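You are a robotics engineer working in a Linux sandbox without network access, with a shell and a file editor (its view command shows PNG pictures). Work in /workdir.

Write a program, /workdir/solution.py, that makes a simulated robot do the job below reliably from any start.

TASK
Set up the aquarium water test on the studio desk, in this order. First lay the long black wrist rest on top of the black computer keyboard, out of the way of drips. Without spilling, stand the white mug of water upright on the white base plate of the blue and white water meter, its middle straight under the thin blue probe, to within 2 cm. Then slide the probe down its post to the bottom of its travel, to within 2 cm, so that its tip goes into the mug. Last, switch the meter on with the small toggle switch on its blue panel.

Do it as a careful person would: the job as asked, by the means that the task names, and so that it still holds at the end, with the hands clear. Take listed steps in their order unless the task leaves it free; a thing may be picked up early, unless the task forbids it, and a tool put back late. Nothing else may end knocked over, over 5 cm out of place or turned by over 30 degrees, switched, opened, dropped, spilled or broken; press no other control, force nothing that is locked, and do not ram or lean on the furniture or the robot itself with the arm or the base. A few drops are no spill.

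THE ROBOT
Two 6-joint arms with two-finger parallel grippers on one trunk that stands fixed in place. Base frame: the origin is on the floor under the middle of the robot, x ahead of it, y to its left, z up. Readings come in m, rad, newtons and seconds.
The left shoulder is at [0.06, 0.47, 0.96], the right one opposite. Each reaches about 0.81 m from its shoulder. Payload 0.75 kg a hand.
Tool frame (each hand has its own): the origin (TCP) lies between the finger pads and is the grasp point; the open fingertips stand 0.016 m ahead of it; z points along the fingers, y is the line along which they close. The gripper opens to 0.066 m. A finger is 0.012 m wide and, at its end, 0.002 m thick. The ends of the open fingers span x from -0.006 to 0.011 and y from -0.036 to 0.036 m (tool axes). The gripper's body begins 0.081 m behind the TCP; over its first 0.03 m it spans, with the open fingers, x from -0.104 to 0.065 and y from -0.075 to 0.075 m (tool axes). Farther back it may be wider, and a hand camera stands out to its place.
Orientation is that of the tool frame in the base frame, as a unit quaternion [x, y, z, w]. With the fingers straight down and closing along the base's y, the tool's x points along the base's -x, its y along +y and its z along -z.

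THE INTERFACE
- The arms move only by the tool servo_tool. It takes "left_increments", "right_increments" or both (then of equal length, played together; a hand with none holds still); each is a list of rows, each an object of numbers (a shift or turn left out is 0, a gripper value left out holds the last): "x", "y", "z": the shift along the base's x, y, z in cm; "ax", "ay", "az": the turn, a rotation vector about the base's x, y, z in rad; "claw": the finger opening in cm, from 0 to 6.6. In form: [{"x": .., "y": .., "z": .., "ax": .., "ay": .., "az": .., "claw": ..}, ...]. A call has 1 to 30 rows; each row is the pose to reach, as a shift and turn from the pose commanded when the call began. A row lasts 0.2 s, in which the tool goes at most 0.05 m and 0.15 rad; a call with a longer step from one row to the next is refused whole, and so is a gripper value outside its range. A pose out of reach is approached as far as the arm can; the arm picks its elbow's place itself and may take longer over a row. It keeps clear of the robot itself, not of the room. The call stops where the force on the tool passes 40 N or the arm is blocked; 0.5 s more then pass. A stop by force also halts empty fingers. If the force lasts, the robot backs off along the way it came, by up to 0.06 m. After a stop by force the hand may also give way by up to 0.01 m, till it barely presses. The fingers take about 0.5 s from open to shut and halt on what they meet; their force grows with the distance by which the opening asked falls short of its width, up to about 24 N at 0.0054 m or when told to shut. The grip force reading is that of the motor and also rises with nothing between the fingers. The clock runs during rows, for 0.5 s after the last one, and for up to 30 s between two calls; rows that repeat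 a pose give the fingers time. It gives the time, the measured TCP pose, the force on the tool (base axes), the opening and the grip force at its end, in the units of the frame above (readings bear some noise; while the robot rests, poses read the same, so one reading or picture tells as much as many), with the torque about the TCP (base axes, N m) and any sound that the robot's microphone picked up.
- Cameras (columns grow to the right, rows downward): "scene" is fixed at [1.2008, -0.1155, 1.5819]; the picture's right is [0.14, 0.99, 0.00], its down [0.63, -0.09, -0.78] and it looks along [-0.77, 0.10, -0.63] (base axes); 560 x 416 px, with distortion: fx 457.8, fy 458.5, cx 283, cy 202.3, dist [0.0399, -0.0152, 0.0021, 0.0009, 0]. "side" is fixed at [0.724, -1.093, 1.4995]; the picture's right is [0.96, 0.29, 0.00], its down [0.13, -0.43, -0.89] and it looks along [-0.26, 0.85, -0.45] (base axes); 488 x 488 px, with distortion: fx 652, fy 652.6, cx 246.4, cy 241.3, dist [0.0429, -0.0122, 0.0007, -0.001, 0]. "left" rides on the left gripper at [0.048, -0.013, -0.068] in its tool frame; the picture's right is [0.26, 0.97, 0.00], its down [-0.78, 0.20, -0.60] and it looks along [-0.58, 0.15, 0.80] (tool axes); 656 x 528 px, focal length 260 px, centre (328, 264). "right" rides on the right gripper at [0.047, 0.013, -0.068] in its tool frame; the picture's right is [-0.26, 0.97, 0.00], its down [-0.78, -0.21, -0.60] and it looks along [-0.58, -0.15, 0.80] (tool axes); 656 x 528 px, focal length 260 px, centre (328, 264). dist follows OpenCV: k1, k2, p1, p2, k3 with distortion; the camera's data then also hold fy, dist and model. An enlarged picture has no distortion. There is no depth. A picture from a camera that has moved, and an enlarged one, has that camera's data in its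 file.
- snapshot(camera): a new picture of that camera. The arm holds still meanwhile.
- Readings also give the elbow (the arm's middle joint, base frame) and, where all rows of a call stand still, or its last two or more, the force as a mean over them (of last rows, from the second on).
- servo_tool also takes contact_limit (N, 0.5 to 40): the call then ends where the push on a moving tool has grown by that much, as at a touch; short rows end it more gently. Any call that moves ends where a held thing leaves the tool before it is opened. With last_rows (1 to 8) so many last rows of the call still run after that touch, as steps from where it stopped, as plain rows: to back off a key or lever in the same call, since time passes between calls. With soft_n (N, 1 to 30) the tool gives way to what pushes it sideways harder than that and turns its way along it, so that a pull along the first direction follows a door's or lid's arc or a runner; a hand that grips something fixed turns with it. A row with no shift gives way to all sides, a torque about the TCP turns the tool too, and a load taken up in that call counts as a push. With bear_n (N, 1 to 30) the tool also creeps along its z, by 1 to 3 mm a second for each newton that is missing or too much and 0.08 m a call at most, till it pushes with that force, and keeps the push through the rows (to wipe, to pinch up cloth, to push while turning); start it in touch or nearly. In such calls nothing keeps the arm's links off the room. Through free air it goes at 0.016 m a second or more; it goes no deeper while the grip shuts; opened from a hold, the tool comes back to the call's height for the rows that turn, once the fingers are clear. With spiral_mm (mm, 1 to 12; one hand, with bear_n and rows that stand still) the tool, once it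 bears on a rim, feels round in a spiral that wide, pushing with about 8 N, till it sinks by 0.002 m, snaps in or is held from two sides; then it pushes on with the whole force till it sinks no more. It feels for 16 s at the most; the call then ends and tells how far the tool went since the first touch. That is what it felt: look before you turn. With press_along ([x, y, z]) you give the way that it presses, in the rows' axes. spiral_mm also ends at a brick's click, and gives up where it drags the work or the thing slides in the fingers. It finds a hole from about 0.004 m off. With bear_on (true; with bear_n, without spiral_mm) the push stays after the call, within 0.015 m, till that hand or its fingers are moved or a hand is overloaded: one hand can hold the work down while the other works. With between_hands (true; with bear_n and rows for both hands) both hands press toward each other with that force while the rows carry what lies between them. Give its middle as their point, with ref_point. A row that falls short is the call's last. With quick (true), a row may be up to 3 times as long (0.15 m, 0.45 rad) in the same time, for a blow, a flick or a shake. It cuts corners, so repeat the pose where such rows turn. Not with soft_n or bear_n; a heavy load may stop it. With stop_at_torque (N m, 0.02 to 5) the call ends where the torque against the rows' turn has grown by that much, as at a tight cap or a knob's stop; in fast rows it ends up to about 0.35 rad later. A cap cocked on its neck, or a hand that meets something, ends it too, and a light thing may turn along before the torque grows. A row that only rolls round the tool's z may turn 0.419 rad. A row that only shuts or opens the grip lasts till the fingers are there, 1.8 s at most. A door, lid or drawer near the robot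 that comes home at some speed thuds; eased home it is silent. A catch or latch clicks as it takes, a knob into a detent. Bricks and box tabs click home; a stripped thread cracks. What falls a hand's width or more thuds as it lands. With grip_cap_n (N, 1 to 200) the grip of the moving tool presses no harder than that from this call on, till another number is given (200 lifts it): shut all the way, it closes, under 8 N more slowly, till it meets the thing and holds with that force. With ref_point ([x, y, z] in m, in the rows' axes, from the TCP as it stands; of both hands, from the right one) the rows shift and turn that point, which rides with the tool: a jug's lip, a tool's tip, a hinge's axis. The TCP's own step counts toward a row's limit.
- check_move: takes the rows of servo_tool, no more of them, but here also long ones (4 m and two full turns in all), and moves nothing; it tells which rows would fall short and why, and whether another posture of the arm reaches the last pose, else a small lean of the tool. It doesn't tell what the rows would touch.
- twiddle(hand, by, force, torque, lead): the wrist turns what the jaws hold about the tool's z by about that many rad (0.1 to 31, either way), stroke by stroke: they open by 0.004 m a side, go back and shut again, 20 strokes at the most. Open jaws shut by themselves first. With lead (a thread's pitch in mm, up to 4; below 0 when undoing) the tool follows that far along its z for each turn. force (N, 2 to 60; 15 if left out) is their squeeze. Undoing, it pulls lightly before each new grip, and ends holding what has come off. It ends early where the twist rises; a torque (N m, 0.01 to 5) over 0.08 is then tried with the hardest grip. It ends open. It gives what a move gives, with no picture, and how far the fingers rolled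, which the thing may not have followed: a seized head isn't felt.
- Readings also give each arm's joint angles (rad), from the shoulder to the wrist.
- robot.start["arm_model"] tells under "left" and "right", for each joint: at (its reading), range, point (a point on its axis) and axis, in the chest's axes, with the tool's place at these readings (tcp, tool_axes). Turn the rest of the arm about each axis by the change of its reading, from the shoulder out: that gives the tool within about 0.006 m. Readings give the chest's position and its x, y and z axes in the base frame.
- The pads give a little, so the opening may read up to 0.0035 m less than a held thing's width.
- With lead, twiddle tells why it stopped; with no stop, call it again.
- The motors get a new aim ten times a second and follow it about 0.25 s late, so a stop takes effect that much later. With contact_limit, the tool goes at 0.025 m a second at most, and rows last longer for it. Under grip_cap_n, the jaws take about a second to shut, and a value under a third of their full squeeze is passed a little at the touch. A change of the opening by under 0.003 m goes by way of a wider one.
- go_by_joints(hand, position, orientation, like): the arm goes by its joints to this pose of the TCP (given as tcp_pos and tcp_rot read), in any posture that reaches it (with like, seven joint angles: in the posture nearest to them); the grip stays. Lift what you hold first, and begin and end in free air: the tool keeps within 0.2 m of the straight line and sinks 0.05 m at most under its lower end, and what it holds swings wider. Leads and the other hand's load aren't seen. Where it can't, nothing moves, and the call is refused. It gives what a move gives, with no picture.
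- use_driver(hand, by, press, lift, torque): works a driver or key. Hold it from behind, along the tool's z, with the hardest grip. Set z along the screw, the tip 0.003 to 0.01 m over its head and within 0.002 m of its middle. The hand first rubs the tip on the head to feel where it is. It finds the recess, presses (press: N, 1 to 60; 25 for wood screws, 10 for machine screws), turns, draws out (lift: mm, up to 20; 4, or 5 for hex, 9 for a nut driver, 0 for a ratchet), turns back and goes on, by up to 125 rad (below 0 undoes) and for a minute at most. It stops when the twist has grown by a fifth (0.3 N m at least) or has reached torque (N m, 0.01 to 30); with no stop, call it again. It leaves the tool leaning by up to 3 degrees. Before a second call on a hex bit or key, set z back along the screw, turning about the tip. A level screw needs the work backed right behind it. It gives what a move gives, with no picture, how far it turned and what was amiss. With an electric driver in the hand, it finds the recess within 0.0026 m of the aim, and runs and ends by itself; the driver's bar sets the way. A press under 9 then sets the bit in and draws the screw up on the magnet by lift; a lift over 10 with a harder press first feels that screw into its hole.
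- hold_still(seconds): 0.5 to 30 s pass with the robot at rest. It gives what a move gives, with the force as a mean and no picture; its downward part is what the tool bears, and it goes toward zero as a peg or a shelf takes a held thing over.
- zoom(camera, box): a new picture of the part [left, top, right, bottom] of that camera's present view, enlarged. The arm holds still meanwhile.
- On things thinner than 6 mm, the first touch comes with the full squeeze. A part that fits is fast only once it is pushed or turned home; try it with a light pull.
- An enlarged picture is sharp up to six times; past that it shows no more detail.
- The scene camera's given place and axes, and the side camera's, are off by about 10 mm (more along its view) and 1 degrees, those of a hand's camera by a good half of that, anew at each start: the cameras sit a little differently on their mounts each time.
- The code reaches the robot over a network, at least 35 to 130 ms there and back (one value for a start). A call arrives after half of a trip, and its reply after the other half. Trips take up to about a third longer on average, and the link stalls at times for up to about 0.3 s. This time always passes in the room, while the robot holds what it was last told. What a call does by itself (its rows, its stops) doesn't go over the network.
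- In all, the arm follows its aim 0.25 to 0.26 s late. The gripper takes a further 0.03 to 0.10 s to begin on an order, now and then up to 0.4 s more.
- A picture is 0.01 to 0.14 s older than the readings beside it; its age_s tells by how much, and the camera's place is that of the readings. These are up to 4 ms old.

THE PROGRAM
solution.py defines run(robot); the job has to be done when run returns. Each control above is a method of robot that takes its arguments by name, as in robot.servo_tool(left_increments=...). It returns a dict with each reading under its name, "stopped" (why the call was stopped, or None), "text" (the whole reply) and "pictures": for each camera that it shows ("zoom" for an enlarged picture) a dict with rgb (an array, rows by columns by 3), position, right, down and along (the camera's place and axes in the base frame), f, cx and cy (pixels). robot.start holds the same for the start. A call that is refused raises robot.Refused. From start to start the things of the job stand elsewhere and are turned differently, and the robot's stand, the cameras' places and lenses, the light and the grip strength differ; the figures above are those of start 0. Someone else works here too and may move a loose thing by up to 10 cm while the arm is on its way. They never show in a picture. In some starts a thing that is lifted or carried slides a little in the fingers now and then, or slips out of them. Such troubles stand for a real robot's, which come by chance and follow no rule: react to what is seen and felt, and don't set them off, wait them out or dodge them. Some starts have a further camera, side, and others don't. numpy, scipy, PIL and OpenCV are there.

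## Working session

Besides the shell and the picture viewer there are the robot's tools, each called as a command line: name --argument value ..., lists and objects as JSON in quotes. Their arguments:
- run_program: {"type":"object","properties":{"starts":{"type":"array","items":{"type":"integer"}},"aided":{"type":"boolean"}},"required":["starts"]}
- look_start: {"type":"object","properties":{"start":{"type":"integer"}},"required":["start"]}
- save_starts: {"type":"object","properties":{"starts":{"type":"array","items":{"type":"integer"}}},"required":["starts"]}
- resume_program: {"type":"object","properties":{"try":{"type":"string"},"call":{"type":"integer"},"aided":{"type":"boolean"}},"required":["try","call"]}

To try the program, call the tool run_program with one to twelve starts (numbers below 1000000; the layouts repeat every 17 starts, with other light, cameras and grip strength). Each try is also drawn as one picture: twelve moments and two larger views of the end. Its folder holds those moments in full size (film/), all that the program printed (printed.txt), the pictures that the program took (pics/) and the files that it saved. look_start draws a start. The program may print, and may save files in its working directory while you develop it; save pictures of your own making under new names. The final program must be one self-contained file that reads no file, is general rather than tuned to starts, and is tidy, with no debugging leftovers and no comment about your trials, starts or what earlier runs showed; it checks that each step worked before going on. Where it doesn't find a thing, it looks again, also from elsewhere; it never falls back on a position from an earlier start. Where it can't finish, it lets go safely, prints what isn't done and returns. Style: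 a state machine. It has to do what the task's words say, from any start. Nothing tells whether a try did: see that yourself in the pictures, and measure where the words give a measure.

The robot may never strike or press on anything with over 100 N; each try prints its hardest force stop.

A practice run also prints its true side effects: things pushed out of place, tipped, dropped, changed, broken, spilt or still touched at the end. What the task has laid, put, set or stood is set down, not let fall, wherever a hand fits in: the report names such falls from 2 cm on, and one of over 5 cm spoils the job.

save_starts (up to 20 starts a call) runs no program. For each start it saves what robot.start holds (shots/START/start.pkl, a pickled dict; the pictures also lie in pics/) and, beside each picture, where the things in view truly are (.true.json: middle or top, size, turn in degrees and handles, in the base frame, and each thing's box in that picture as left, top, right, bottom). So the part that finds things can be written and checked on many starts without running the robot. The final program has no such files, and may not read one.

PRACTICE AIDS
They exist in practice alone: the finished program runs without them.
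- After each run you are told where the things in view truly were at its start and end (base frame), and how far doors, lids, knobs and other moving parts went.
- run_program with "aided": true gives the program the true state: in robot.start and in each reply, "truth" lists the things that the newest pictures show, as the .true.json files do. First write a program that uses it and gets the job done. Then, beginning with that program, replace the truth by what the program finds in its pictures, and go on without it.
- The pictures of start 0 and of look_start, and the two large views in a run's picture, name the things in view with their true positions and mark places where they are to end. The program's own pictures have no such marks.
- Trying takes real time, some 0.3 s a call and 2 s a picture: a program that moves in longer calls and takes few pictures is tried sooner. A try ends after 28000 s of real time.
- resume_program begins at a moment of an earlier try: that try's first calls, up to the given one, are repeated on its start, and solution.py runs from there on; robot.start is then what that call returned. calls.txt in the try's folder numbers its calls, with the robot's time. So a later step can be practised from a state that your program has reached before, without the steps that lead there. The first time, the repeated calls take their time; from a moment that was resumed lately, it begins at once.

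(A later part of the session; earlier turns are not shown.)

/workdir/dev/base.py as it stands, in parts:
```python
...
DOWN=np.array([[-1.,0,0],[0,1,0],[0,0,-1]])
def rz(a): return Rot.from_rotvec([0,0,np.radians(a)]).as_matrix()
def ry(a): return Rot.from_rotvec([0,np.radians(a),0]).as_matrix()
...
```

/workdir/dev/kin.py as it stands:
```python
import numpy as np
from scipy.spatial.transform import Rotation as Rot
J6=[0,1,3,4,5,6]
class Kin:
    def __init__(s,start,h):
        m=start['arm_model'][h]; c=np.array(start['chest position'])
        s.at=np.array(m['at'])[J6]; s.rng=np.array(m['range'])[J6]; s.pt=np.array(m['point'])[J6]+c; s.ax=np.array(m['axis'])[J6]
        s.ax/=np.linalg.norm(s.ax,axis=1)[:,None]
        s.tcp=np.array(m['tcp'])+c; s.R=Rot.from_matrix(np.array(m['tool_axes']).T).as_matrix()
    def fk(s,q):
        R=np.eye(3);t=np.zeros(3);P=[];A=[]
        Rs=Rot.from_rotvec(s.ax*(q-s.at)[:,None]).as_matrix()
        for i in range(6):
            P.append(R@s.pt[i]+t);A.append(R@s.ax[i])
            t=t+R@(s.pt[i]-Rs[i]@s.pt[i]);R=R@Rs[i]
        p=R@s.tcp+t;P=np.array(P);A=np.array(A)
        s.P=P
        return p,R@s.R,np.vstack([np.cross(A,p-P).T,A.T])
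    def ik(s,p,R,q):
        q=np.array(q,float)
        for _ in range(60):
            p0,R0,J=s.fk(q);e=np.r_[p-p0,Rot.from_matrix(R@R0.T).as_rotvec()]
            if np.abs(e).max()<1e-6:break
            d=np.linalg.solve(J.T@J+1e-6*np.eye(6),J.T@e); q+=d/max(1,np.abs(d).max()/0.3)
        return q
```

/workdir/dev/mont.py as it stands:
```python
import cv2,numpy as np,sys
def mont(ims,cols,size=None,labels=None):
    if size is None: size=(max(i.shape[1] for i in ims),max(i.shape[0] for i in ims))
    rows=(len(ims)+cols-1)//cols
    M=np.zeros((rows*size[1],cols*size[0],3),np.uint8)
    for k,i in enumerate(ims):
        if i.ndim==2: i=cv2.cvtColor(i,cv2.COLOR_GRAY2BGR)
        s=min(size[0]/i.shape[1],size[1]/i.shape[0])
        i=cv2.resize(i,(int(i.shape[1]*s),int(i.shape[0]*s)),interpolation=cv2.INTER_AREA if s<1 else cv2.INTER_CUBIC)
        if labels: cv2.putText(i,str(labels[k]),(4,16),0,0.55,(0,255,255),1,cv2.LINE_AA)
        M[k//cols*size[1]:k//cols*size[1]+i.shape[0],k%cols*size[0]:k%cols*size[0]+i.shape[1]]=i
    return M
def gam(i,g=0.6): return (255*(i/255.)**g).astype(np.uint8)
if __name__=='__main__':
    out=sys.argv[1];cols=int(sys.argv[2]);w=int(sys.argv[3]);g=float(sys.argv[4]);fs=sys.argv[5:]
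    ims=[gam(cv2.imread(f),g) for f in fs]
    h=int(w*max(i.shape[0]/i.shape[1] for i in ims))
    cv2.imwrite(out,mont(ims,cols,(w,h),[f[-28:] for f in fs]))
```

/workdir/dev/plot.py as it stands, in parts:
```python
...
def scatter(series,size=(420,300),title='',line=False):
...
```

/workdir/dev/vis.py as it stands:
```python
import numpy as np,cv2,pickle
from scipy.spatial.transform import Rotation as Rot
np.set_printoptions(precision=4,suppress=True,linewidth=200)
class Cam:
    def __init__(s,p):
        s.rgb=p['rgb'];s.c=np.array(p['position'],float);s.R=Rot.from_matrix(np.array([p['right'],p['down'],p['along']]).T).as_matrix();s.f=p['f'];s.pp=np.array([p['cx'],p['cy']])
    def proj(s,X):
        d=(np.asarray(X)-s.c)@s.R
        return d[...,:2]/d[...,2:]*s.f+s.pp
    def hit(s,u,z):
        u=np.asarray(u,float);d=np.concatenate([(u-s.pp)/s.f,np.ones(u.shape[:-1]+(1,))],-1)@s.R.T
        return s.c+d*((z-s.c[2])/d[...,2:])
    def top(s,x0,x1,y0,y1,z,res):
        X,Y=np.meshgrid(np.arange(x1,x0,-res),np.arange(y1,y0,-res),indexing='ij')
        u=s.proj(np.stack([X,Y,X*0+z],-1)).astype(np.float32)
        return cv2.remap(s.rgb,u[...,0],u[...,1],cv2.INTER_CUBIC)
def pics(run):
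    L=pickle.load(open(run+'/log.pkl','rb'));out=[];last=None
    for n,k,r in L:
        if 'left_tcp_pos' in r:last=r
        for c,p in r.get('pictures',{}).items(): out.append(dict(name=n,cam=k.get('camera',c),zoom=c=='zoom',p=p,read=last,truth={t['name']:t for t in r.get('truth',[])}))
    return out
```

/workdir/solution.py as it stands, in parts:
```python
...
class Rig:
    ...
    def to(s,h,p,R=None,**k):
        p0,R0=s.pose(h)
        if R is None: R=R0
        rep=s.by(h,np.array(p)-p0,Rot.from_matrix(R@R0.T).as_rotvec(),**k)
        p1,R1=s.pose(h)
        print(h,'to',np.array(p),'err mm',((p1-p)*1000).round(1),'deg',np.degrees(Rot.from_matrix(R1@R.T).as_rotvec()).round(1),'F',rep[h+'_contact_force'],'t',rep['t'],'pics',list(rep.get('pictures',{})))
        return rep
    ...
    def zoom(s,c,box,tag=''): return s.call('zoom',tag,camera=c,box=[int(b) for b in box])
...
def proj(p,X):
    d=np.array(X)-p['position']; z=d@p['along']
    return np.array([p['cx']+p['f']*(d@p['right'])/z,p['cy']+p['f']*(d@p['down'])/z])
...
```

View /workdir/dev/m1.png

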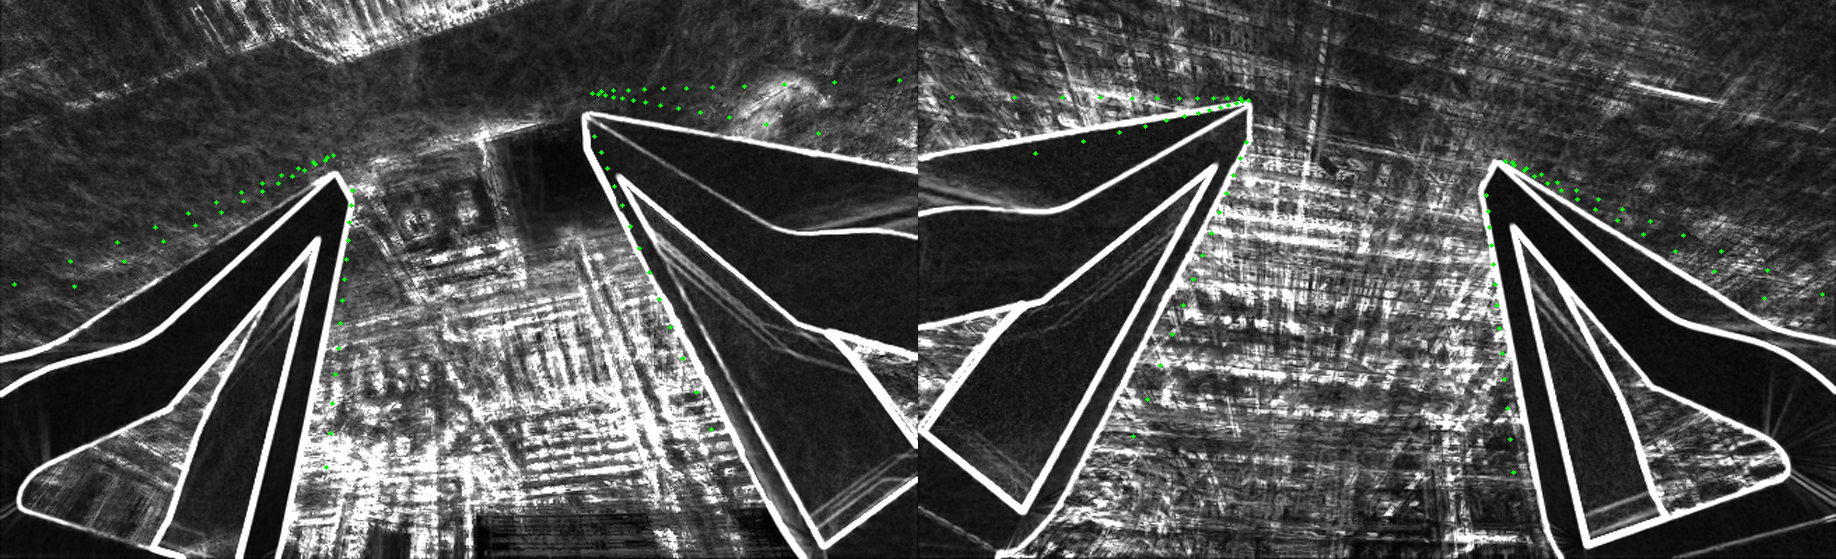

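```bash
cd /workdir; cat > dev/an6.py <<'E'
import sys; sys.path.insert(0,'dev')
from base import *; from kin import *
np.set_printoptions(precision=2)
st=pickle.load(open('shots/0/start.pkl','rb'));K=Kin(st,'right')
for name,p in(('pick near',[.38,-.2,.87]),('pick left',[.38,.0,.87]),('place far',[.57,-.26,.885]),('place near',[.52,-.16,.885])):
  for th in(35,):
    for phi in(90,60,30,0,-30,-60):
        R=rz(phi)@ry(-th)@DOWN
        q=K.ik(np.array(p),R,K.at);q2=q.copy();q2[5]=(q[5]+2*np.pi)%(2*np.pi)-np.pi
        K.fk(q);print(name,th,phi,q,'back j6',q2[5].round(2),'wrist',K.P[4])
E
python3 dev/an6.py
```

```text
pick near 35 90 [ 0.45  0.26  2.05  0.87  0.74 -1.75] back j6 1.39 wrist [ 0.38 -0.31  1.03]
pick near 35 60 [ 0.58  0.15  2.22  0.89  0.34 -1.26] back j6 1.88 wrist [ 0.32 -0.3   1.03]
pick near 35 30 [ 0.77  0.13  2.24 -0.69  0.22  0.87] back j6 -2.27 wrist [ 0.28 -0.26  1.03]
pick near 35 0 [ 0.92  0.21  2.12 -0.91  0.62  1.63] back j6 -1.51 wrist [ 0.27 -0.2   1.03]
pick near 35 -30 [ 0.98  0.36  1.89 -0.75  1.    1.95] back j6 -1.19 wrist [ 0.28 -0.14  1.03]
pick near 35 -60 [ 0.95  0.51  1.62 -0.57  1.34  2.23] back j6 -0.92 wrist [ 0.32 -0.1   1.03]
pick left 35 90 [ 0.84  0.58  1.49  0.64  0.7  -1.16] back j6 1.99 wrist [ 0.38 -0.11  1.03]
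pick left 35 60 [ 0.95  0.51  1.61  0.13  0.41 -0.2 ] back j6 2.94 wrist [ 0.32 -0.1   1.03]
pick left 35 30 [ 1.08  0.55  1.54 -0.58  0.59  0.97] back j6 -2.18 wrist [ 0.28 -0.06  1.03]
pick left 35 0 [ 1.16  0.69  1.29 -0.67  1.01  1.48] back j6 -1.66 wrist [0.27 0.   1.03]
pick left 35 -30 [ 1.17  0.94  0.82 -0.61  1.49  1.78] back j6 -1.36 wrist [0.28 0.06 1.03]
pick left 35 -60 [ 1.14  1.16  0.39 -0.49  1.93  2.11] back j6 -1.04 wrist [0.31 0.07 1.03]
place far 35 90 [ 0.18  0.69  1.23  0.66  1.18 -1.63] back j6 1.51 wrist [ 0.57 -0.37  1.05]
place far 35 60 [ 0.24  0.52  1.54  0.66  0.74 -1.23] back j6 1.92 wrist [ 0.51 -0.36  1.05]
place far 35 30 [ 0.36  0.44  1.68  0.23  0.43 -0.35] back j6 2.79 wrist [ 0.47 -0.32  1.05]
place far 35 0 [ 0.49  0.47  1.63 -0.54  0.55  0.88] back j6 -2.26 wrist [ 0.46 -0.26  1.05]
place far 35 -30 [ 0.58  0.6   1.41 -0.68  0.95  1.45] back j6 -1.69 wrist [ 0.47 -0.2   1.05]
place far 35 -60 [ 0.6   0.81  1.02 -0.62  1.41  1.78] back j6 -1.36 wrist [ 0.51 -0.16  1.05]
place near 35 90 [ 0.4   0.63  1.35  0.67  1.01 -1.49] back j6 1.65 wrist [ 0.52 -0.27  1.05]
place near 35 60 [ 0.48  0.49  1.6   0.57  0.6  -0.97] back j6 2.17 wrist [ 0.46 -0.26  1.05]
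place near 35 30 [ 0.61  0.45  1.67 -0.12  0.42  0.18] back j6 -2.96 wrist [ 0.42 -0.22  1.05]
place near 35 0 [ 0.73  0.52  1.55 -0.64  0.7   1.15] back j6 -1.99 wrist [ 0.41 -0.16  1.05]
place near 35 -30 [ 0.79  0.68  1.26 -0.66  1.13  1.59] back j6 -1.56 wrist [ 0.42 -0.1   1.05]
place near 35 -60 [ 0.79  0.94  0.77 -0.59  1.61  1.87] back j6 -1.27 wrist [ 0.46 -0.06  1.05]
```

```bash
cd /workdir; cat > dev/an7.py <<'E'
import sys; sys.path.insert(0,'dev')
from vis import *; from mont import *
P=[p for p in pics('runs/002_start0') if p['zoom']]
def plane(c,o,a,b,res=.00033):
    A,B=np.meshgrid(np.arange(-.1,.07,res),np.arange(.14,-.04,-res))
    u=c.proj(o+A[...,None]*a+B[...,None]*b).astype(np.float32);im=cv2.remap(c.rgb,u[...,0],u[...,1],cv2.INTER_CUBIC)[...,::-1].copy()
    for k in range(-100,70,10): x=int((k/1e3+.1)/res);cv2.line(im,(x,0),(x,600),(0,160,160) if k%50 else (0,255,255))
    for k in range(-40,140,10): y=int((.14-k/1e3)/res);cv2.line(im,(0,y),(600,y),(0,160,160) if k%50 else (0,255,255))
    return im
o=np.array([.469,-.145,.79])
ims=[plane(Cam(P[2]['p']),o+[-.0,0,0],np.array([0,1,0]),np.array([0,0,1])),plane(Cam(P[6]['p']),o+[0,-.06,0],np.array([1,0,0]),np.array([0,0,1]))]
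p=[p for p in pics('runs/002_start0') if p['cam']=='right' and not p['zoom']][-1]
ims.append(plane(Cam(p['p']),o+[-.05,0,.095],np.array([0,1,0]),np.array([1,0,0])))
cv2.imwrite('dev/m1.png',mont(ims,3))
E
python3 dev/an7.py
```

```text
(no output)
```

View /workdir/dev/m1.png

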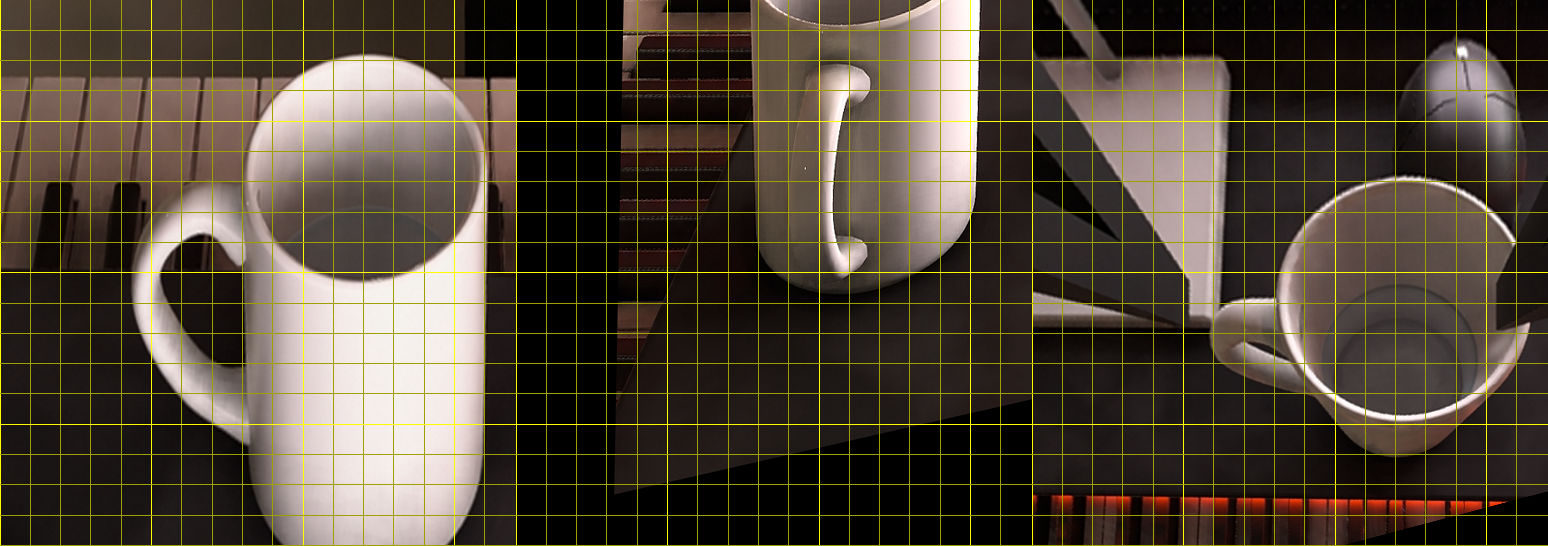

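```bash
cd /workdir; mkdir -p src; cat > src/a_head.py <<'E'
"""Sets up the aquarium water test: wrist rest, mug, probe, switch."""
import cv2
import numpy as np
from scipy.optimize import least_squares
from scipy.spatial.transform import Rotation

X, Y, Z = np.eye(3)


def turn(vector):
    return Rotation.from_rotvec(vector).as_matrix()


def turn_vector(matrix):
    return Rotation.from_matrix(matrix).as_rotvec()


def yawed(degrees):
    return turn(Z * np.radians(degrees))


def wrapped(degrees, period=360.0):
    return (degrees + period / 2) % period - period / 2


def pointing(heading, lean=0.0, roll=0.0):
    """Tool axes for fingers that point down and lean outward toward a heading (degrees)."""
    down = np.diag([-1.0, 1.0, -1.0])
    return yawed(heading) @ turn(-Y * np.radians(lean)) @ down @ yawed(roll)


class Trouble(Exception):
    """A step did not go as planned."""

E
cat > src/b_arm.py <<'E'

# ---------------------------------------------------------------- arms

class Arm:
    """Moves one arm by its readings and makes up for the dead band of its joints."""

    JOINTS = [0, 1, 3, 4, 5, 6]
    DEAD_BAND = np.array([0.003, 0.018, 0.009, 0.003, 0.005, 0.003])
    ROW_TIME = 0.2

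    def __init__(self, robot, side):
        self.robot, self.side = robot, side
        model = robot.start["arm_model"][side]
        chest = np.array(robot.start["chest position"])
        chest_axes = np.array(robot.start["chest axes"]).T
        self.home = np.array(model["at"])[self.JOINTS]
        self.range = np.array(model["range"])[self.JOINTS]
        self.points = np.array(model["point"])[self.JOINTS] @ chest_axes.T + chest
        self.axes = np.array(model["axis"])[self.JOINTS] @ chest_axes.T
        self.home_pos = chest_axes @ model["tcp"] + chest
        self.home_rot = turn(turn_vector(chest_axes @ np.array(model["tool_axes"]).T))
        self.slack = np.zeros(6)
        self.read(robot.start)

    def read(self, reply):
        self.pos = np.array(reply[self.side + "_tcp_pos"])
        self.rot = Rotation.from_quat(reply[self.side + "_tcp_rot"]).as_matrix()
        self.joints = np.array(reply[self.side + "_joint angles"])[self.JOINTS]
        self.width = reply[self.side + "_gripper_width"]
        self.force = np.array(reply[self.side + "_contact_force"])

    def forward(self, joints):
        """The tool's position, axes and Jacobian at these joint angles."""
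        rot, shift, points, axes = np.eye(3), np.zeros(3), [], []
        for point, axis, step in zip(self.points, self.axes, turn(self.axes * (joints - self.home)[:, None])):
            points.append(rot @ point + shift)
            axes.append(rot @ axis)
            shift = shift + rot @ (point - step @ point)
            rot = rot @ step
        pos = rot @ self.home_pos + shift
        return pos, rot @ self.home_rot, np.vstack([np.cross(axes, pos - np.array(points)).T, np.transpose(axes)])

    def solve(self, pos, rot, seed):
        """Joint angles near the seed for a pose, or None if it is out of reach."""
        joints = np.array(seed, float)
        for _ in range(60):
            at, axes, jacobian = self.forward(joints)
            miss = np.r_[pos - at, turn_vector(rot @ axes.T)]
            if np.abs(miss).max() < 2e-5:
                inside = (joints > self.range[:, 0] + 0.03) & (joints < self.range[:, 1] - 0.03)
                return joints if inside.all() and joints[2] > 0.3 else None
            step = np.linalg.solve(jacobian.T @ jacobian + 1e-6 * np.eye(6), jacobian.T @ miss)
            joints += step / max(1.0, np.abs(step).max() / 0.3)
        return None

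    def posture(self, pos, rot):
        """Joint angles for a pose with the elbow up and the wrist bent down, or None."""
        hand = self.solve(pos, rot, self.home)
        if hand is not None and hand[4] > 0:
            return hand
        for roll in (-2.0, 2.0, -1.0, 1.0):
            hand = self.solve(pos, rot, np.r_[self.home[0], 0.4, 1.5, 0.0, 1.2, roll])
            if hand is not None and hand[4] > 0:
                return hand
        return None

    def line(self, pos, rot=None, speed=0.12, **options):
        """Goes straight to a pose, starting and ending gently."""
        start, start_rot, _ = self.forward(self.joints)
        shift = pos - self.pos
        twist = np.zeros(3) if rot is None else turn_vector(rot @ self.rot.T)
        time = max(np.linalg.norm(shift), 0.25 * np.linalg.norm(twist)) / speed
        path = [self.joints]
        for share in self.eased(time):
            path.append(self.solve(start + share * shift, turn(share * twist) @ start_rot, path[-1]))
            if path[-1] is None:
                raise Trouble(f"the {self.side} hand cannot reach {np.round(pos, 3)}")
        return self.play(path[1:], **options)

    def swing(self, pos, rot, **options):
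        """Goes to a pose joint by joint, for large turns of the wrist in free air."""
        goal = self.posture(pos, rot)
        if goal is None:
            raise Trouble(f"the {self.side} hand cannot reach {np.round(pos, 3)}")
        way = goal - self.joints
        time = max(np.abs(way).max() / 0.5, np.linalg.norm(pos - self.pos) / 0.15)
        return self.play([self.joints + share * way for share in self.eased(time)], **options)

    def settle(self, pos, rot=None, within=0.001, **options):
        """Like line, and then corrects what is left."""
        rot = self.rot if rot is None else rot
        for _ in range(3):
            reply = self.line(pos, rot, **options)
            if reply["stopped"] or np.linalg.norm(pos - self.pos) < within:
                break
        return reply

    def eased(self, time):
        rows = max(2, int(np.ceil(time / self.ROW_TIME)) + 1)
        share = np.arange(1, rows + 1) / rows
        return share - 0.7 * np.sin(2 * np.pi * share) / (2 * np.pi)

    def play(self, path, claw=None, **options):
        """Follows a path of joint angles, each joint aimed ahead by its dead band."""
        start, held, slack = self.joints, self.joints, self.slack
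        aims = [start + slack]
        for joints in path:
            moves = np.abs(joints - held) > 0.0012
            slack = np.where(moves, np.sign(joints - held) * self.DEAD_BAND, slack)
            held = np.where(moves, joints, held)
            aims.append(joints + slack)
        poses = [self.forward(aims[0])[:2]]
        for before, aim in zip(aims, aims[1:]):
            pos, rot, _ = self.forward(aim)
            parts = int(max(np.linalg.norm(pos - poses[-1][0]) / 0.045,
                            np.linalg.norm(turn_vector(rot @ poses[-1][1].T)) / 0.135)) + 1
            poses += [self.forward(before + (aim - before) * (k + 1) / parts)[:2] for k in range(parts)]
        poses.append(poses[-1])
        for first in range(0, len(poses) - 1, 30):
            pos, rot = poses[first]
            rows = [dict(zip(("x", "y", "z", "ax", "ay", "az"),
                             np.r_[100 * (p - pos), turn_vector(r @ rot.T)].tolist()))
                    for p, r in poses[first + 1:first + 31]]
            reply = self.send(rows, claw, **options)
            if reply["stopped"]:
                self.slack = np.zeros(6)
                return reply
        followed = (self.joints - start) * np.sign(slack) > 0.002
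        self.slack = np.where(followed, slack, np.clip(aims[-1] - self.joints, -self.DEAD_BAND, self.DEAD_BAND))
        return reply

    def send(self, rows, claw, **options):
        if claw is not None:
            rows = [dict(row, claw=round(100 * claw, 3)) for row in rows]
        reply = self.robot.servo_tool(**{self.side + "_increments": rows}, **options)
        self.read(reply)
        return reply

    def grip(self, width, **options):
        """Sets the opening of the fingers and waits for them."""
        return self.send([{"x": 0.0}] * 4, width, **options)

E
cat > dev/rec.py <<'E'


_run = run
class _Rec:
    def __init__(s, robot):
        s._r = robot; s.start = robot.start; s.Refused = robot.Refused; s.log = [('start', {}, robot.start)]; s.truth = {}; s._note(robot.start)
    def _note(s, rep):
        for t in rep.get('truth', []): s.truth[t['name']] = t
    def __getattr__(s, name):
        def call(**k):
            rep = getattr(s._r, name)(**k); s.log.append((name, k, rep)); s._note(rep)
            extra = [l for l in rep['text'].split('\n') if not l.startswith(('left_', 'right_', 'chest', 't:', 'left joints', 'right joints', 'taken', 'zoom', 'truth'))]
            if extra or rep.get('stopped'): print('   [%d %s] %s %s' % (len(s.log) - 1, name, rep.get('stopped'), ' | '.join(extra)[:300]))
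            return rep
        return call
def run(robot):
    import pickle
    np.set_printoptions(precision=4, suppress=True, linewidth=200)
    r = _Rec(robot)
    try: _run(r)
    finally: pickle.dump(r.log, open('log.pkl', 'wb'))
E
cat > dev/t1.py <<'E'
def zoomat(robot,c,P,h):
    p=robot.start['pictures'][c];d=np.array(P)-p['position'];z=d@p['along'];u=[p['cx']+p['f']*(d@p['right'])/z,p['cy']+p['f']*(d@p['down'])/z];h=h*p['f']/z
    H,W=p['rgb'].shape[:2]
    return robot.zoom(camera=c,box=[int(max(0,u[0]-h)),int(max(0,u[1]-h)),int(min(W,u[0]+h)),int(min(H,u[1]+h))])
def run(robot):
    a=Arm(robot,'right');T=robot.truth
    def rep(n,p=None):
        print(n,'' if p is None else ('err',((a.pos-p)*1e3).round(1).tolist()),'pos',a.pos,'w',a.width,'F',a.force,'mug',T['mug']['centre'],T['mug']['yaw'],T['mug']['tilt'])
    def look(): zoomat(robot,'side',np.array(T['mug']['centre'])+[0,0,.03],.11); zoomat(robot,'scene',np.array(T['mug']['centre'])+[0,0,.03],.11)
    off=np.array([.005,0,0]); W=turn(-np.radians([.5,2.4,-2.4]))
    M=np.array(T['mug']['centre'])+[0,.019,0];M[2]=.79
    R=W@pointing(90,45);G=M+[0,-.064,.062]+off
    a.swing(G-.07*R[:,2]+[0,0,.05],R);a.line(G-.06*R[:,2],R,claw=.045);robot.snapshot(camera='right')
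    a.line(G,R,speed=.05);rep('at',G);robot.snapshot(camera='right');look()
    a.grip(0);rep('grip');p=a.pos+[0,0,.03]
    a.line(p,R,speed=.04);look();rep('lift',p)
    a.line(p,R,speed=.04);rep('lift',p);robot.hold_still(seconds=8);look();rep('wait')
    p=a.pos+[.02,-.04,0];a.line(p,yawed(-40)@R,speed=.05);look();rep('carry',p);robot.snapshot(camera='right')
    p=p*[1,1,0]+[0,0,G[2]]
    a.line(p,speed=.03);rep('down',p)
    for i in range(3): p=a.pos-[0,0,.004];a.line(p,speed=.03);rep('down',p)
    a.grip(.045);look();rep('open');a.line(a.pos-.07*a.rot[:,2]);a.line(a.pos+[0,0,.1])
    look();y=T['mug']['yaw'];M=np.array(T['mug']['centre'])-.019*yawed(y)@X;M[2]=.79
    R=W@pointing(0,35,180);G=M+[0,.037,.095-.011]+off
    a.swing(G+[0,0,.12],R);robot.snapshot(camera='right');a.line(G+[0,0,.05],R,claw=.04);robot.snapshot(camera='right')
    a.line(G,R,speed=.05);rep('at',G);robot.snapshot(camera='right');look()
    a.grip(0);rep('grip');p=a.pos+[0,0,.03]
    a.line(p,R,speed=.04);look();rep('lift',p)
    a.line(p,R,speed=.04);rep('lift',p);robot.hold_still(seconds=8);look();rep('wait')
    p=a.pos+[.02,-.04,0];a.line(p,yawed(-30)@R,speed=.05);look();rep('carry',p);robot.snapshot(camera='right')
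    p=p*[1,1,0]+[0,0,G[2]]
    a.line(p,speed=.03);rep('down',p)
    for i in range(3): p=a.pos-[0,0,.004];a.line(p,speed=.03);rep('down',p)
    a.grip(.03);look();rep('open');a.line(a.pos+[0,0,.1])
E
cat src/a_head.py src/b_arm.py dev/t1.py dev/rec.py > solution.py
```

```text
(no output)
```

run_program --starts '[4]' --aided true

```text
start 4: the program ran to its end; ended at 77 s after 58 calls; force stops 0; side effects: none; picture: runs/004_start4/film.png
truly, at the start (base frame, m): wrist rest middle [0.42, 0.36, 0.798], turned -87.0 degrees; computer keyboard middle [0.575, 0.322, 0.801], turned -89.0 degrees; mug middle [0.398, -0.026, 0.837], turned -90.0 degrees; water meter sample stand top [0.52, -0.246, 0.802], turned -90.0 degrees; water meter probe middle [0.548, -0.246, 1.03], slid to 0.0011 (shut 0.0, open 0.103); water meter power switch middle [0.499, -0.336, 0.854], turned to -0.0 degrees (shut 0.0, open 50.0); computer keyboard space bar key middle [0.519, 0.396, 0.806], slid to -0.0 (shut 0.0, open 0.002); water meter read button middle [0.505, -0.383, 0.845], slid to -0.0 (shut 0.0, open 0.002); stage piano a sharp one key middle [0.327, 0.462, 0.736], turned to -0.0 degrees (shut 0.0, open 3.0); stage piano g sharp one key middle [0.327, 0.488, 0.736], turned to -0.0 degrees (shut 0.0, open 3.0); computer keyboard z key middle [0.539, 0.504, 0.806], slid to -0.0 (shut 0.0, open 0.002); stage piano f sharp one key middle [0.327, 0.515, 0.736], turned to -0.0 degrees (shut 0.0, open 3.0); stage piano c sharp two key middle [0.327, 0.42, 0.736], turned to -0.0 degrees (shut 0.0, open 3.0); stage piano a sharp five key middle [0.327, -0.199, 0.736], turned to -0.0 degrees (shut 0.0, open 3.0); stage piano g sharp five key middle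 [0.327, -0.173, 0.736], turned to -0.0 degrees (shut 0.0, open 3.0); stage piano c sharp six key middle [0.327, -0.241, 0.736], turned to -0.0 degrees (shut 0.0, open 3.0)
truly, at the end (base frame, m): wrist rest middle [0.42, 0.36, 0.798], turned -87.0 degrees; computer keyboard middle [0.575, 0.322, 0.801], turned -89.0 degrees; mug middle [0.472, -0.102, 0.837], turned -137.0 degrees; water meter sample stand top [0.52, -0.246, 0.802], turned -90.0 degrees; water meter probe middle [0.548, -0.246, 1.03], slid to 0.0011 (shut 0.0, open 0.103); water meter power switch middle [0.499, -0.336, 0.854], turned to -0.0 degrees (shut 0.0, open 50.0); computer mouse middle [0.567, -0.039, 0.811], turned -109.0 degrees; workstation d five key middle [0.729, -0.05, 0.854], turned to -0.0 degrees (shut 0.0, open 3.0); workstation e five key middle [0.729, -0.076, 0.854], turned to -0.0 degrees (shut 0.0, open 3.0); workstation f five key middle [0.728, -0.095, 0.854], turned to -0.0 degrees (shut 0.0, open 3.0); workstation c five key middle [0.729, -0.024, 0.854], turned to -0.0 degrees (shut 0.0, open 3.0); workstation b four key middle [0.728, -0.005, 0.854], turned to -0.0 degrees (shut 0.0, open 3.0); workstation g five key middle [0.727, -0.12, 0.854], turned to -0.0 degrees (shut 0.0, open 3.0); workstation a four key middle [0.727, 0.02, 0.854], turned to -0.0 degrees (shut 0.0, open 3.0); workstation a five key middle [0.727, -0.145, 0.854], turned to -0.0 degrees (shut 0.0, open 3.0); stage piano c sharp five key middle [0.327, -0.076, 0.736], turned to -0.0 degrees (shut 0.0, open 3.0)
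truly, parts that move: water meter probe slides from 0 (shut) to 103 (open) mm: 1.1 at the start, 1.1 to 1.1 on the way, 1.1 at the end; water meter power switch turns from 0 (shut) to 50 (open) degrees: -0 at the start, -0 to -0 on the way, -0 at the end; computer keyboard space bar key slides from 0 (shut) to 2 (open) mm: -0 at the start, -0 to -0 on the way, -0 at the end; water meter read button slides from 0 (shut) to 2 (open) mm: -0 at the start, -0 to -0 on the way, -0 at the end; stage piano a sharp one key turns from 0 (shut) to 3 (open) degrees: -0 at the start, -0 to -0 on the way, -0 at the end; stage piano g sharp one key turns from 0 (shut) to 3 (open) degrees: -0 at the start, -0 to -0 on the way, -0 at the end; computer keyboard z key slides from 0 (shut) to 2 (open) mm: -0 at the start, -0 to -0 on the way, -0 at the end; stage piano f sharp one key turns from 0 (shut) to 3 (open) degrees: -0 at the start, -0 to -0 on the way, -0 at the end
 pos [ 0.4295 -0.111   0.855 ] w 0.0097 F [-1.5  0.5  2.7] mug [0.455, -0.071, 0.84] -125.0 3
down ('err', [-0.3, -0.1, 0.8]) pos [ 0.4292 -0.1111  0.8518] w 0.0097 F [-1.9  0.5  3.8] mug [0.456, -0.07, 0.838] -125.0 1
   [25 zoom] None 3.12 times; it has an f, cx and cy of its own
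   [26 zoom] None 4.78 times; it has an f, cx and cy of its own
open  pos [ 0.4299 -0.1112  0.8503] w 0.0448 F [-0.5  2.9  2. ] mug [0.455, -0.07, 0.837] -125.0 0
   [29 zoom] None 3.12 times; it has an f, cx and cy of its own
   [30 zoom] None 4.78 times; it has an f, cx and cy of its own
at ('err', [-2.2, 0.0, 4.6]) pos [ 0.4687 -0.0174  0.8786] w 0.0399 F [2.3 4.9 6.3] mug [0.455, -0.07, 0.837] -125.0 0
   [37 zoom] None 3.12 times; it has an f, cx and cy of its own
   [38 zoom] None 4.78 times; it has an f, cx and cy of its own
grip  pos [ 0.4685 -0.0164  0.8784] w 0.0073 F [0.7 6.1 7.4] mug [0.465, -0.074, 0.84] -115.0 4
   [41 zoom] None 3.10 times; it has an f, cx and cy of its own
   [42 zoom] None 4.68 times; it has an f, cx and cy of its own
lift ('err', [-1.1, -0.8, -13.4]) pos [ 0.4674 -0.0172  0.895 ] w 0.006 F [ -1.8  -3.2 -13.1] mug [0.468, -0.071, 0.849] -113.0 7
lift ('err', [-0.5, 1.1, -3.9]) pos [ 0.468  -0.0153  0.9045] w 0.006 F [15.5 25.8 -7. ] mug [0.47, -0.069, 0.857] -112.0 8
   [45 zoom] None 3.07 times; it has an f, cx and cy of its own
   [46 zoom] None 4.67 times; it has an f, cx and cy of its own
wait  pos [ 0.468  -0.0153  0.9045] w 0.006 F [15.5 25.8 -7. ] mug [0.47, -0.069, 0.859] -112.0 8
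   [48 zoom] None 2.95 times; it has an f, cx and cy of its own
   [49 zoom] None 4.53 times; it has an f, cx and cy of its own
carry ('err', [2.6, -0.3, 11.6]) pos [ 0.4906 -0.0556  0.9161] w 0.006 F [-19.4 -28.   -6.5] mug [0.467, -0.103, 0.869] -142.0 9
down ('err', [-2.3, 4.2, 11.0]) pos [ 0.4857 -0.0511  0.885 ] w 0.0056 F [2.9 7.7 8.6] mug [0.463, -0.101, 0.84] -140.0 9
down ('err', [-0.1, 1.0, 3.7]) pos [ 0.4856 -0.0501  0.8847] w 0.0055 F [ 2.8 10.1 10.9] mug [0.463, -0.101, 0.84] -140.0 9
down ('err', [0.2, 1.3, 3.6]) pos [ 0.4858 -0.0488  0.8843] w 0.0054 F [ 7.  15.1 13.4] mug [0.464, -0.1, 0.841] -139.0 9
down ('err', [0.1, 2.4, 3.4]) pos [ 0.4859 -0.0464  0.8837] w 0.0053 F [10.6 25.  16.3] mug [0.464, -0.099, 0.841] -139.0 10
   [56 zoom] None 3.00 times; it has an f, cx and cy of its own
   [57 zoom] None 4.63 times; it has an f, cx and cy of its own
open  pos [ 0.4893 -0.0538  0.8781] w 0.03 F [ 2.5  3.2 10.6] mug [0.47, -0.101, 0.839] -137.0 3
```

```bash
cd /workdir; sed -i "s/'zoom', 'truth'))\]/'zoom', 'truth')) and 'times; it has' not in l]/" dev/rec.py; grep -v zoom runs/004_start4/printed.txt | head -10; ls runs/004_start4/pics/*zoom.png | wc -l; python3 dev/mont.py dev/m1.png 6 300 0.8 $(ls runs/004_start4/pics/*zoom.png | awk 'NR%2==1'); python3 dev/mont.py dev/m2.png 4 450 0.8 $(ls runs/004_start4/pics/*right.png | tail -n +2)
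```

```text
at ('err', [3.0, -0.2, -1.2]) pos [ 0.406  -0.0712  0.8508] w 0.0451 F [-11.1 -10.3   5. ] mug [0.398, -0.026, 0.837] -90.0 0
grip  pos [ 0.4059 -0.0703  0.8507] w 0.01 F [ -8.9 -10.    3.2] mug [0.403, -0.026, 0.838] -85.0 1
lift ('err', [-1.9, -2.7, -11.1]) pos [ 0.404  -0.073   0.8696] w 0.01 F [ -0.5   1.9 -14.7] mug [0.401, -0.033, 0.847] -85.0 12
lift ('err', [0.4, -0.2, -0.7]) pos [ 0.4063 -0.0705  0.88  ] w 0.01 F [ -1.    0.4 -14. ] mug [0.403, -0.032, 0.856] -86.0 13
wait  pos [ 0.4063 -0.0705  0.88  ] w 0.01 F [ -1.    0.4 -14. ] mug [0.405, -0.03, 0.86] -86.0 13
carry ('err', [-1.6, -0.6, 1.3]) pos [ 0.4247 -0.1111  0.8813] w 0.0099 F [ 10.7   9.9 -12.5] mug [0.446, -0.08, 0.851] -126.0 16
down ('err', [2.7, 0.1, 11.7]) pos [ 0.429  -0.1104  0.8637] w 0.0099 F [-2.1 -0.9  2.1] mug [0.452, -0.072, 0.843] -125.0 7
down ('err', [0.3, -0.3, -0.3]) pos [ 0.4293 -0.1107  0.8594] w 0.0097 F [-1.6  0.5  2. ] mug [0.454, -0.071, 0.841] -125.0 5
down ('err', [0.2, -0.3, -0.4]) pos [ 0.4295 -0.111   0.855 ] w 0.0097 F [-1.5  0.5  2.7] mug [0.455, -0.071, 0.84] -125.0 3
down ('err', [-0.3, -0.1, 0.8]) pos [ 0.4292 -0.1111  0.8518] w 0.0097 F [-1.9  0.5  3.8] mug [0.456, -0.07, 0.838] -125.0 1
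22
```

View /workdir/dev/m1.png

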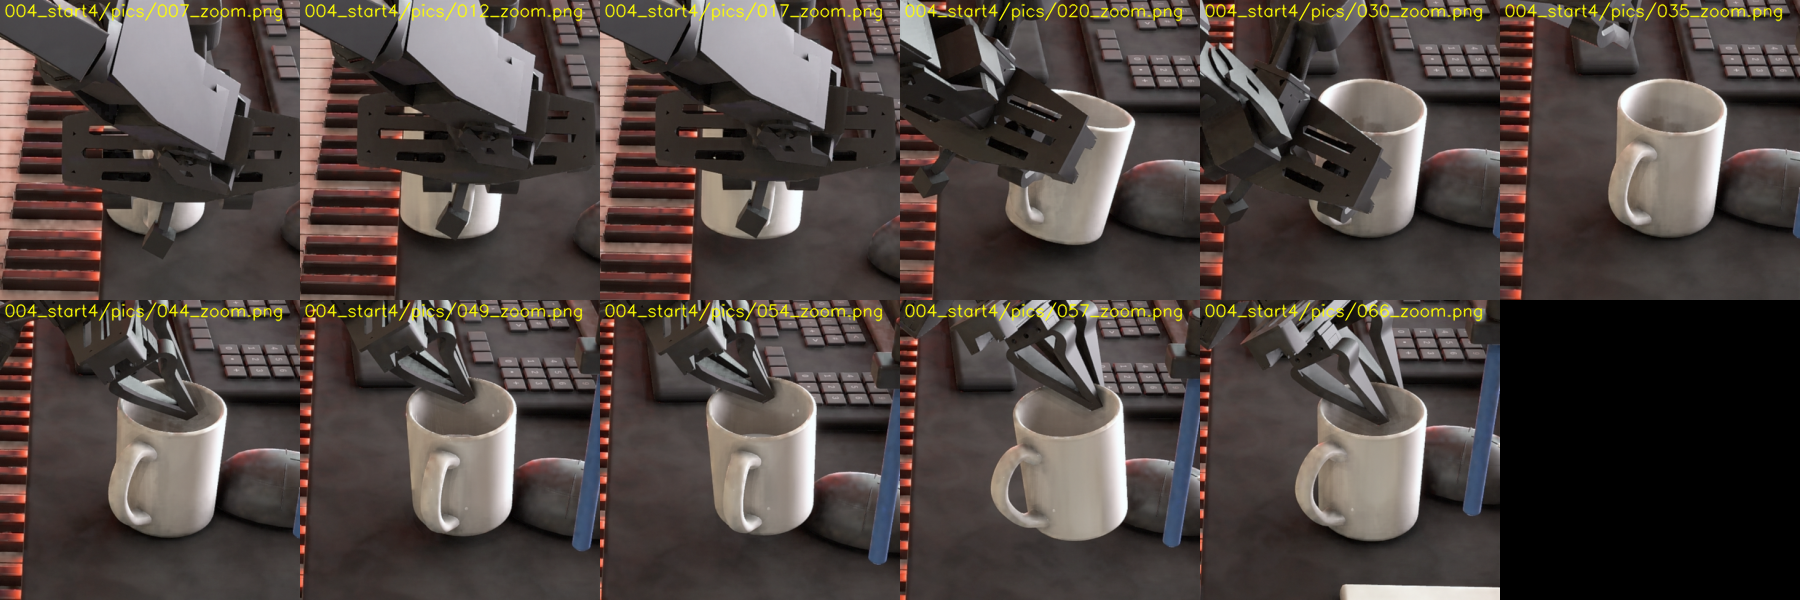

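View /workdir/dev/m2.png

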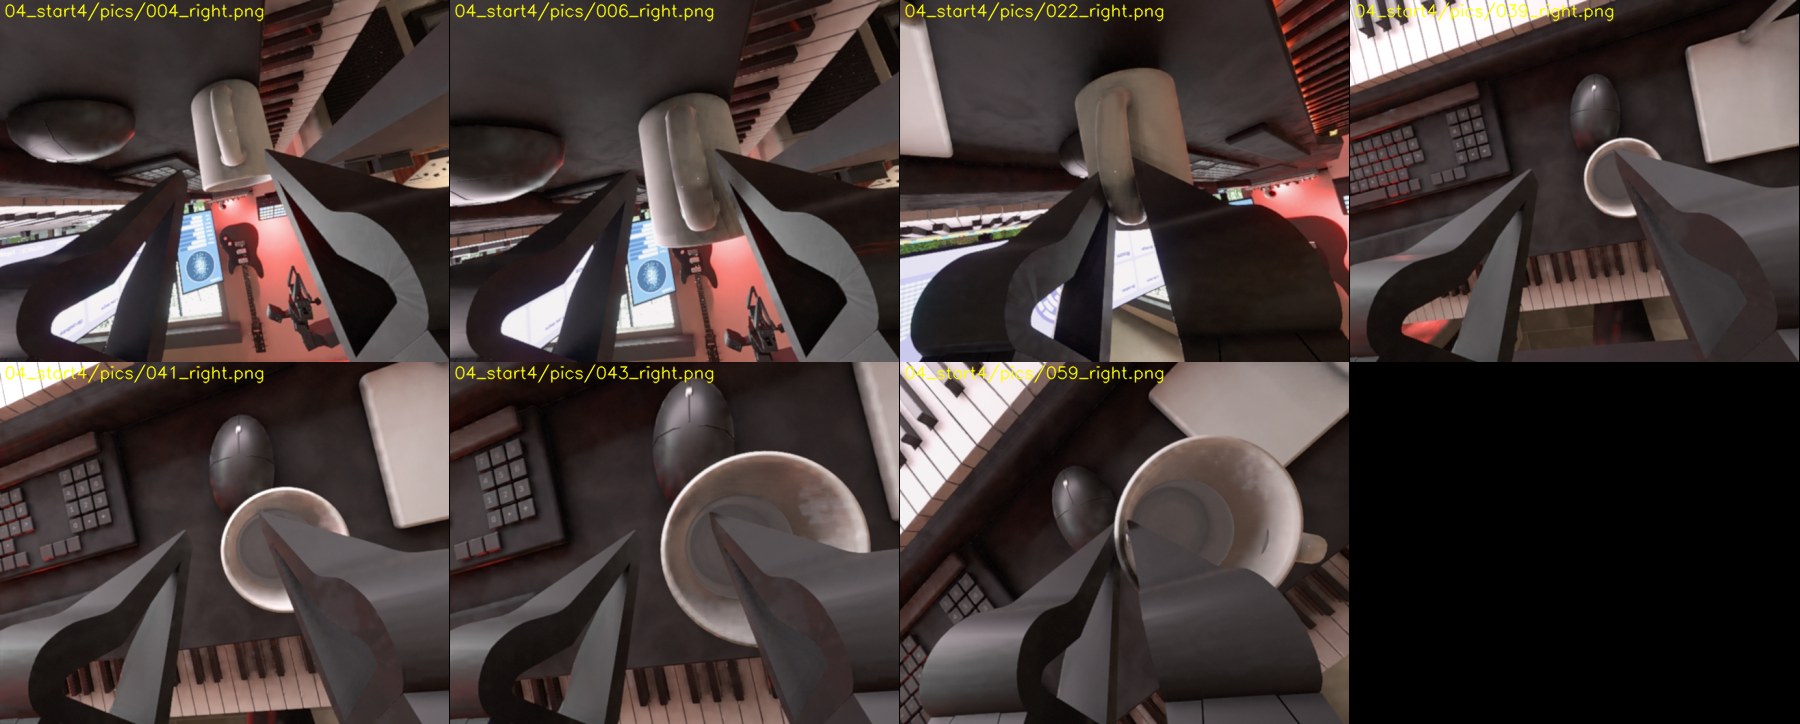

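```bash
cd /workdir; cat > dev/an8.py <<'E'
import sys,pickle; sys.path.insert(0,'dev')
from kin import *; from plot import *; from mont import mont
np.set_printoptions(precision=2,suppress=True,linewidth=200)
def series(run,h):
    L=pickle.load(open(run+'/log.pkl','rb')); st=L[0][2]
    K=Kin(st,h); pc=np.array(st[h+'_tcp_pos']); Rc=Rot.from_quat(st[h+'_tcp_rot']).as_matrix(); qp=np.array(st[h+'_joint angles'])[J6]; qcp=qp
    D=[]
    for n,k,r in L[1:]:
        if h+'_increments' in k:
            row=k[h+'_increments'][-1]
            pc=pc+np.array([row.get(a,0) for a in 'xyz'])/100; Rc=Rot.from_rotvec([row.get(a,0) for a in('ax','ay','az')]).as_matrix()@Rc
        else: continue
        q=np.array(r[h+'_joint angles'])[J6]; qc=K.ik(pc,Rc,q);p,R,J=K.fk(q)
        F=np.array(r[h+'_contact_force']);tau=np.cross(J[3:].T,K.P[4]-K.P)@F
        D.append([q-qp,qc-q,tau,qc-qcp,q,qc,J.T@np.r_[F,r[h+'_ft_torque']]]); qp=q;qcp=qc
    return np.array(D)
if __name__=='__main__':
    D=series('runs/003_start4','left')[1:-2]
    ims=[scatter([(D[:,2,j],D[:,1,j]*1e3)],(300,240),title=f'j{j+1} tau vs qc-q') for j in range(3)]
    ims+=[scatter([(np.diff(D[:,2,j]),np.diff(D[:,1,j])*1e3)],(300,240),title=f'j{j+1} diff') for j in range(3)]
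    cv2.imwrite('dev/m1.png',mont(ims,6))
    D=series('runs/004_start4','right')
    for d in D: print('dq',(d[0]*1e3).round().astype(int),'e',(d[1]*1e3).round().astype(int),'tau',d[2,:3],d[6,3:])
E
python3 dev/an8.py
```

```text
dq [ -321   185   702   913 -1089 -2480] e [  4   5   6   3 -29  -7] tau [-0.36 -1.61 -1.84] [ 0.75 -0.26  0.03]
dq [  23   92   57  139 -127 -199] e [ 10  10  -2   1 -31   5] tau [-0.24 -2.26 -2.06] [ 0.66  0.02 -0.02]
dq [  80  162 -104   62  -88  -17] e [ 13   4 -10   9 -32   0] tau [-0.68 -2.67  1.79] [-0.86  2.41 -0.08]
dq [ 4  0 -2 -2 -3  2] e [  9   4  -8  11 -29  -2] tau [-1.12 -1.84  1.81] [-0.79  1.9   0.04]
dq [ -6 -40 -11 -77  42 103] e [  7 -50 -16   0 -21  12] tau [0.79 6.4  3.37] [-1.14 -0.54  0.08]
dq [  0 -16  -8  -2   5   5] e [  8 -50 -15  14 -24   0] tau [0.4  6.03 3.5 ] [-1.46 -0.5  -0.04]
dq [ 115 -157  258 -464 -611  995] e [  12  -37  -13 -229  -20  239] tau [-0.06  5.65 -0.12] [ 0.   -0.47  0.01]
dq [  -1   49    9  819  -56 -826] e [   5   17   -5  309  -18 -294] tau [ 0.29 -0.89  0.01] [-0.04  0.04 -0.04]
dq [  -2   11    1  289    0 -288] e [   7   15   -4  370  -15 -357] tau [ 0.55 -0.79 -0.24] [-0.05  0.11 -0.06]
dq [  -5   10    4  208   14 -209] e [  12   15   -6  337  -14 -323] tau [ 0.52 -1.04 -0.39] [-0.12 -0.14 -0.14]
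dq [   0    7    2  178    7 -180] e [  12   18   -6  347  -13 -331] tau [ 0.62 -1.46 -0.54] [-0.18  0.03 -0.2 ]
dq [   0    5    1  129    0 -113] e [  12   13   -7  218  -13 -218] tau [ 0.92 -0.7  -0.76] [-0.08  0.44 -0.08]
dq [   -7  -244   163 -1190    11  1183] e [   9  -18   -7 -216  -17  218] tau [ 0.73  3.1  -0.77] [ 0.12 -0.5   0.06]
dq [   2 -185 -166 -855  319  862] e [  7 -15 -16 -46 -11  47] tau [-0.21  3.33  2.78] [-0.08  0.98  0.06]
dq [  247   754 -1169  -667   876 -1834] e [  4 -14  25 -19 -39  20] tau [-0.3  -1.59  1.85] [0.52 5.2  0.05]
dq [   7  -14  270 -114 -242  197] e [  4 -12  23 -19 -40  25] tau [-0.08 -1.29 -1.97] [-0.6  -1.49  0.02]
dq [  2  45  58 -34 -95  77] e [  1  -1  17 -28 -37  30] tau [ 0.38 -2.94 -2.32] [-0.59 -0.81  0.02]
dq [ 2  0  3 -7 -5 14] e [ -1  -1  14 -21 -32  16] tau [ 1.43 -3.52 -2.65] [-0.23 -0.98  0.12]
dq [  0  -1 -70  50  93 -74] e [  0 -61   5 -20 -36   7] tau [-0.11  6.69  4.08] [1.33 0.66 0.08]
dq [  2 -21  14  -7 -19  -1] e [ -2 -67  22 -31 -43  16] tau [ 0.41  6.87 -0.34] [ 0.19 -5.09  0.18]
dq [ -27  171 -347  -52  434  314] e [  1 -21  20 -25 -31  24] tau [ 0.24 -0.08  2.85] [1.13 6.23 0.04]
dq [ 14   5  99 -25 -94  87] e [ -3  -1  33 -23 -34  20] tau [ 1.02 -4.25 -2.99] [-0.54 -1.1   0.05]
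dq [ 2  0  4 -7 -5  5] e [ -5   3  35 -18 -37  22] tau [ 1.8  -5.41 -3.79] [-0.57 -1.5   0.04]
dq [ 2  0  2  0 -7  6] e [ -7   7  38 -20 -37  23] tau [ 1.33 -6.33 -4.92] [-1.07 -2.67  0.11]
dq [  2   0   5  -8 -13  12] e [ -9  11  38 -13 -31  17] tau [ 2.65 -7.21 -6.42] [-1.32 -4.73  0.04]
dq [-11   4  14  -4  -3  -9] e [  2   7  24  -9 -28  26] tau [-0.18 -5.73 -3.37] [-1.06 -0.33 -0.05]
dq [   0  -14 -276   42  246 -194] e [  2 -27  39 -13 -44  20] tau [ 0.39 -1.53  1.21] [0.63 6.02 0.06]
```

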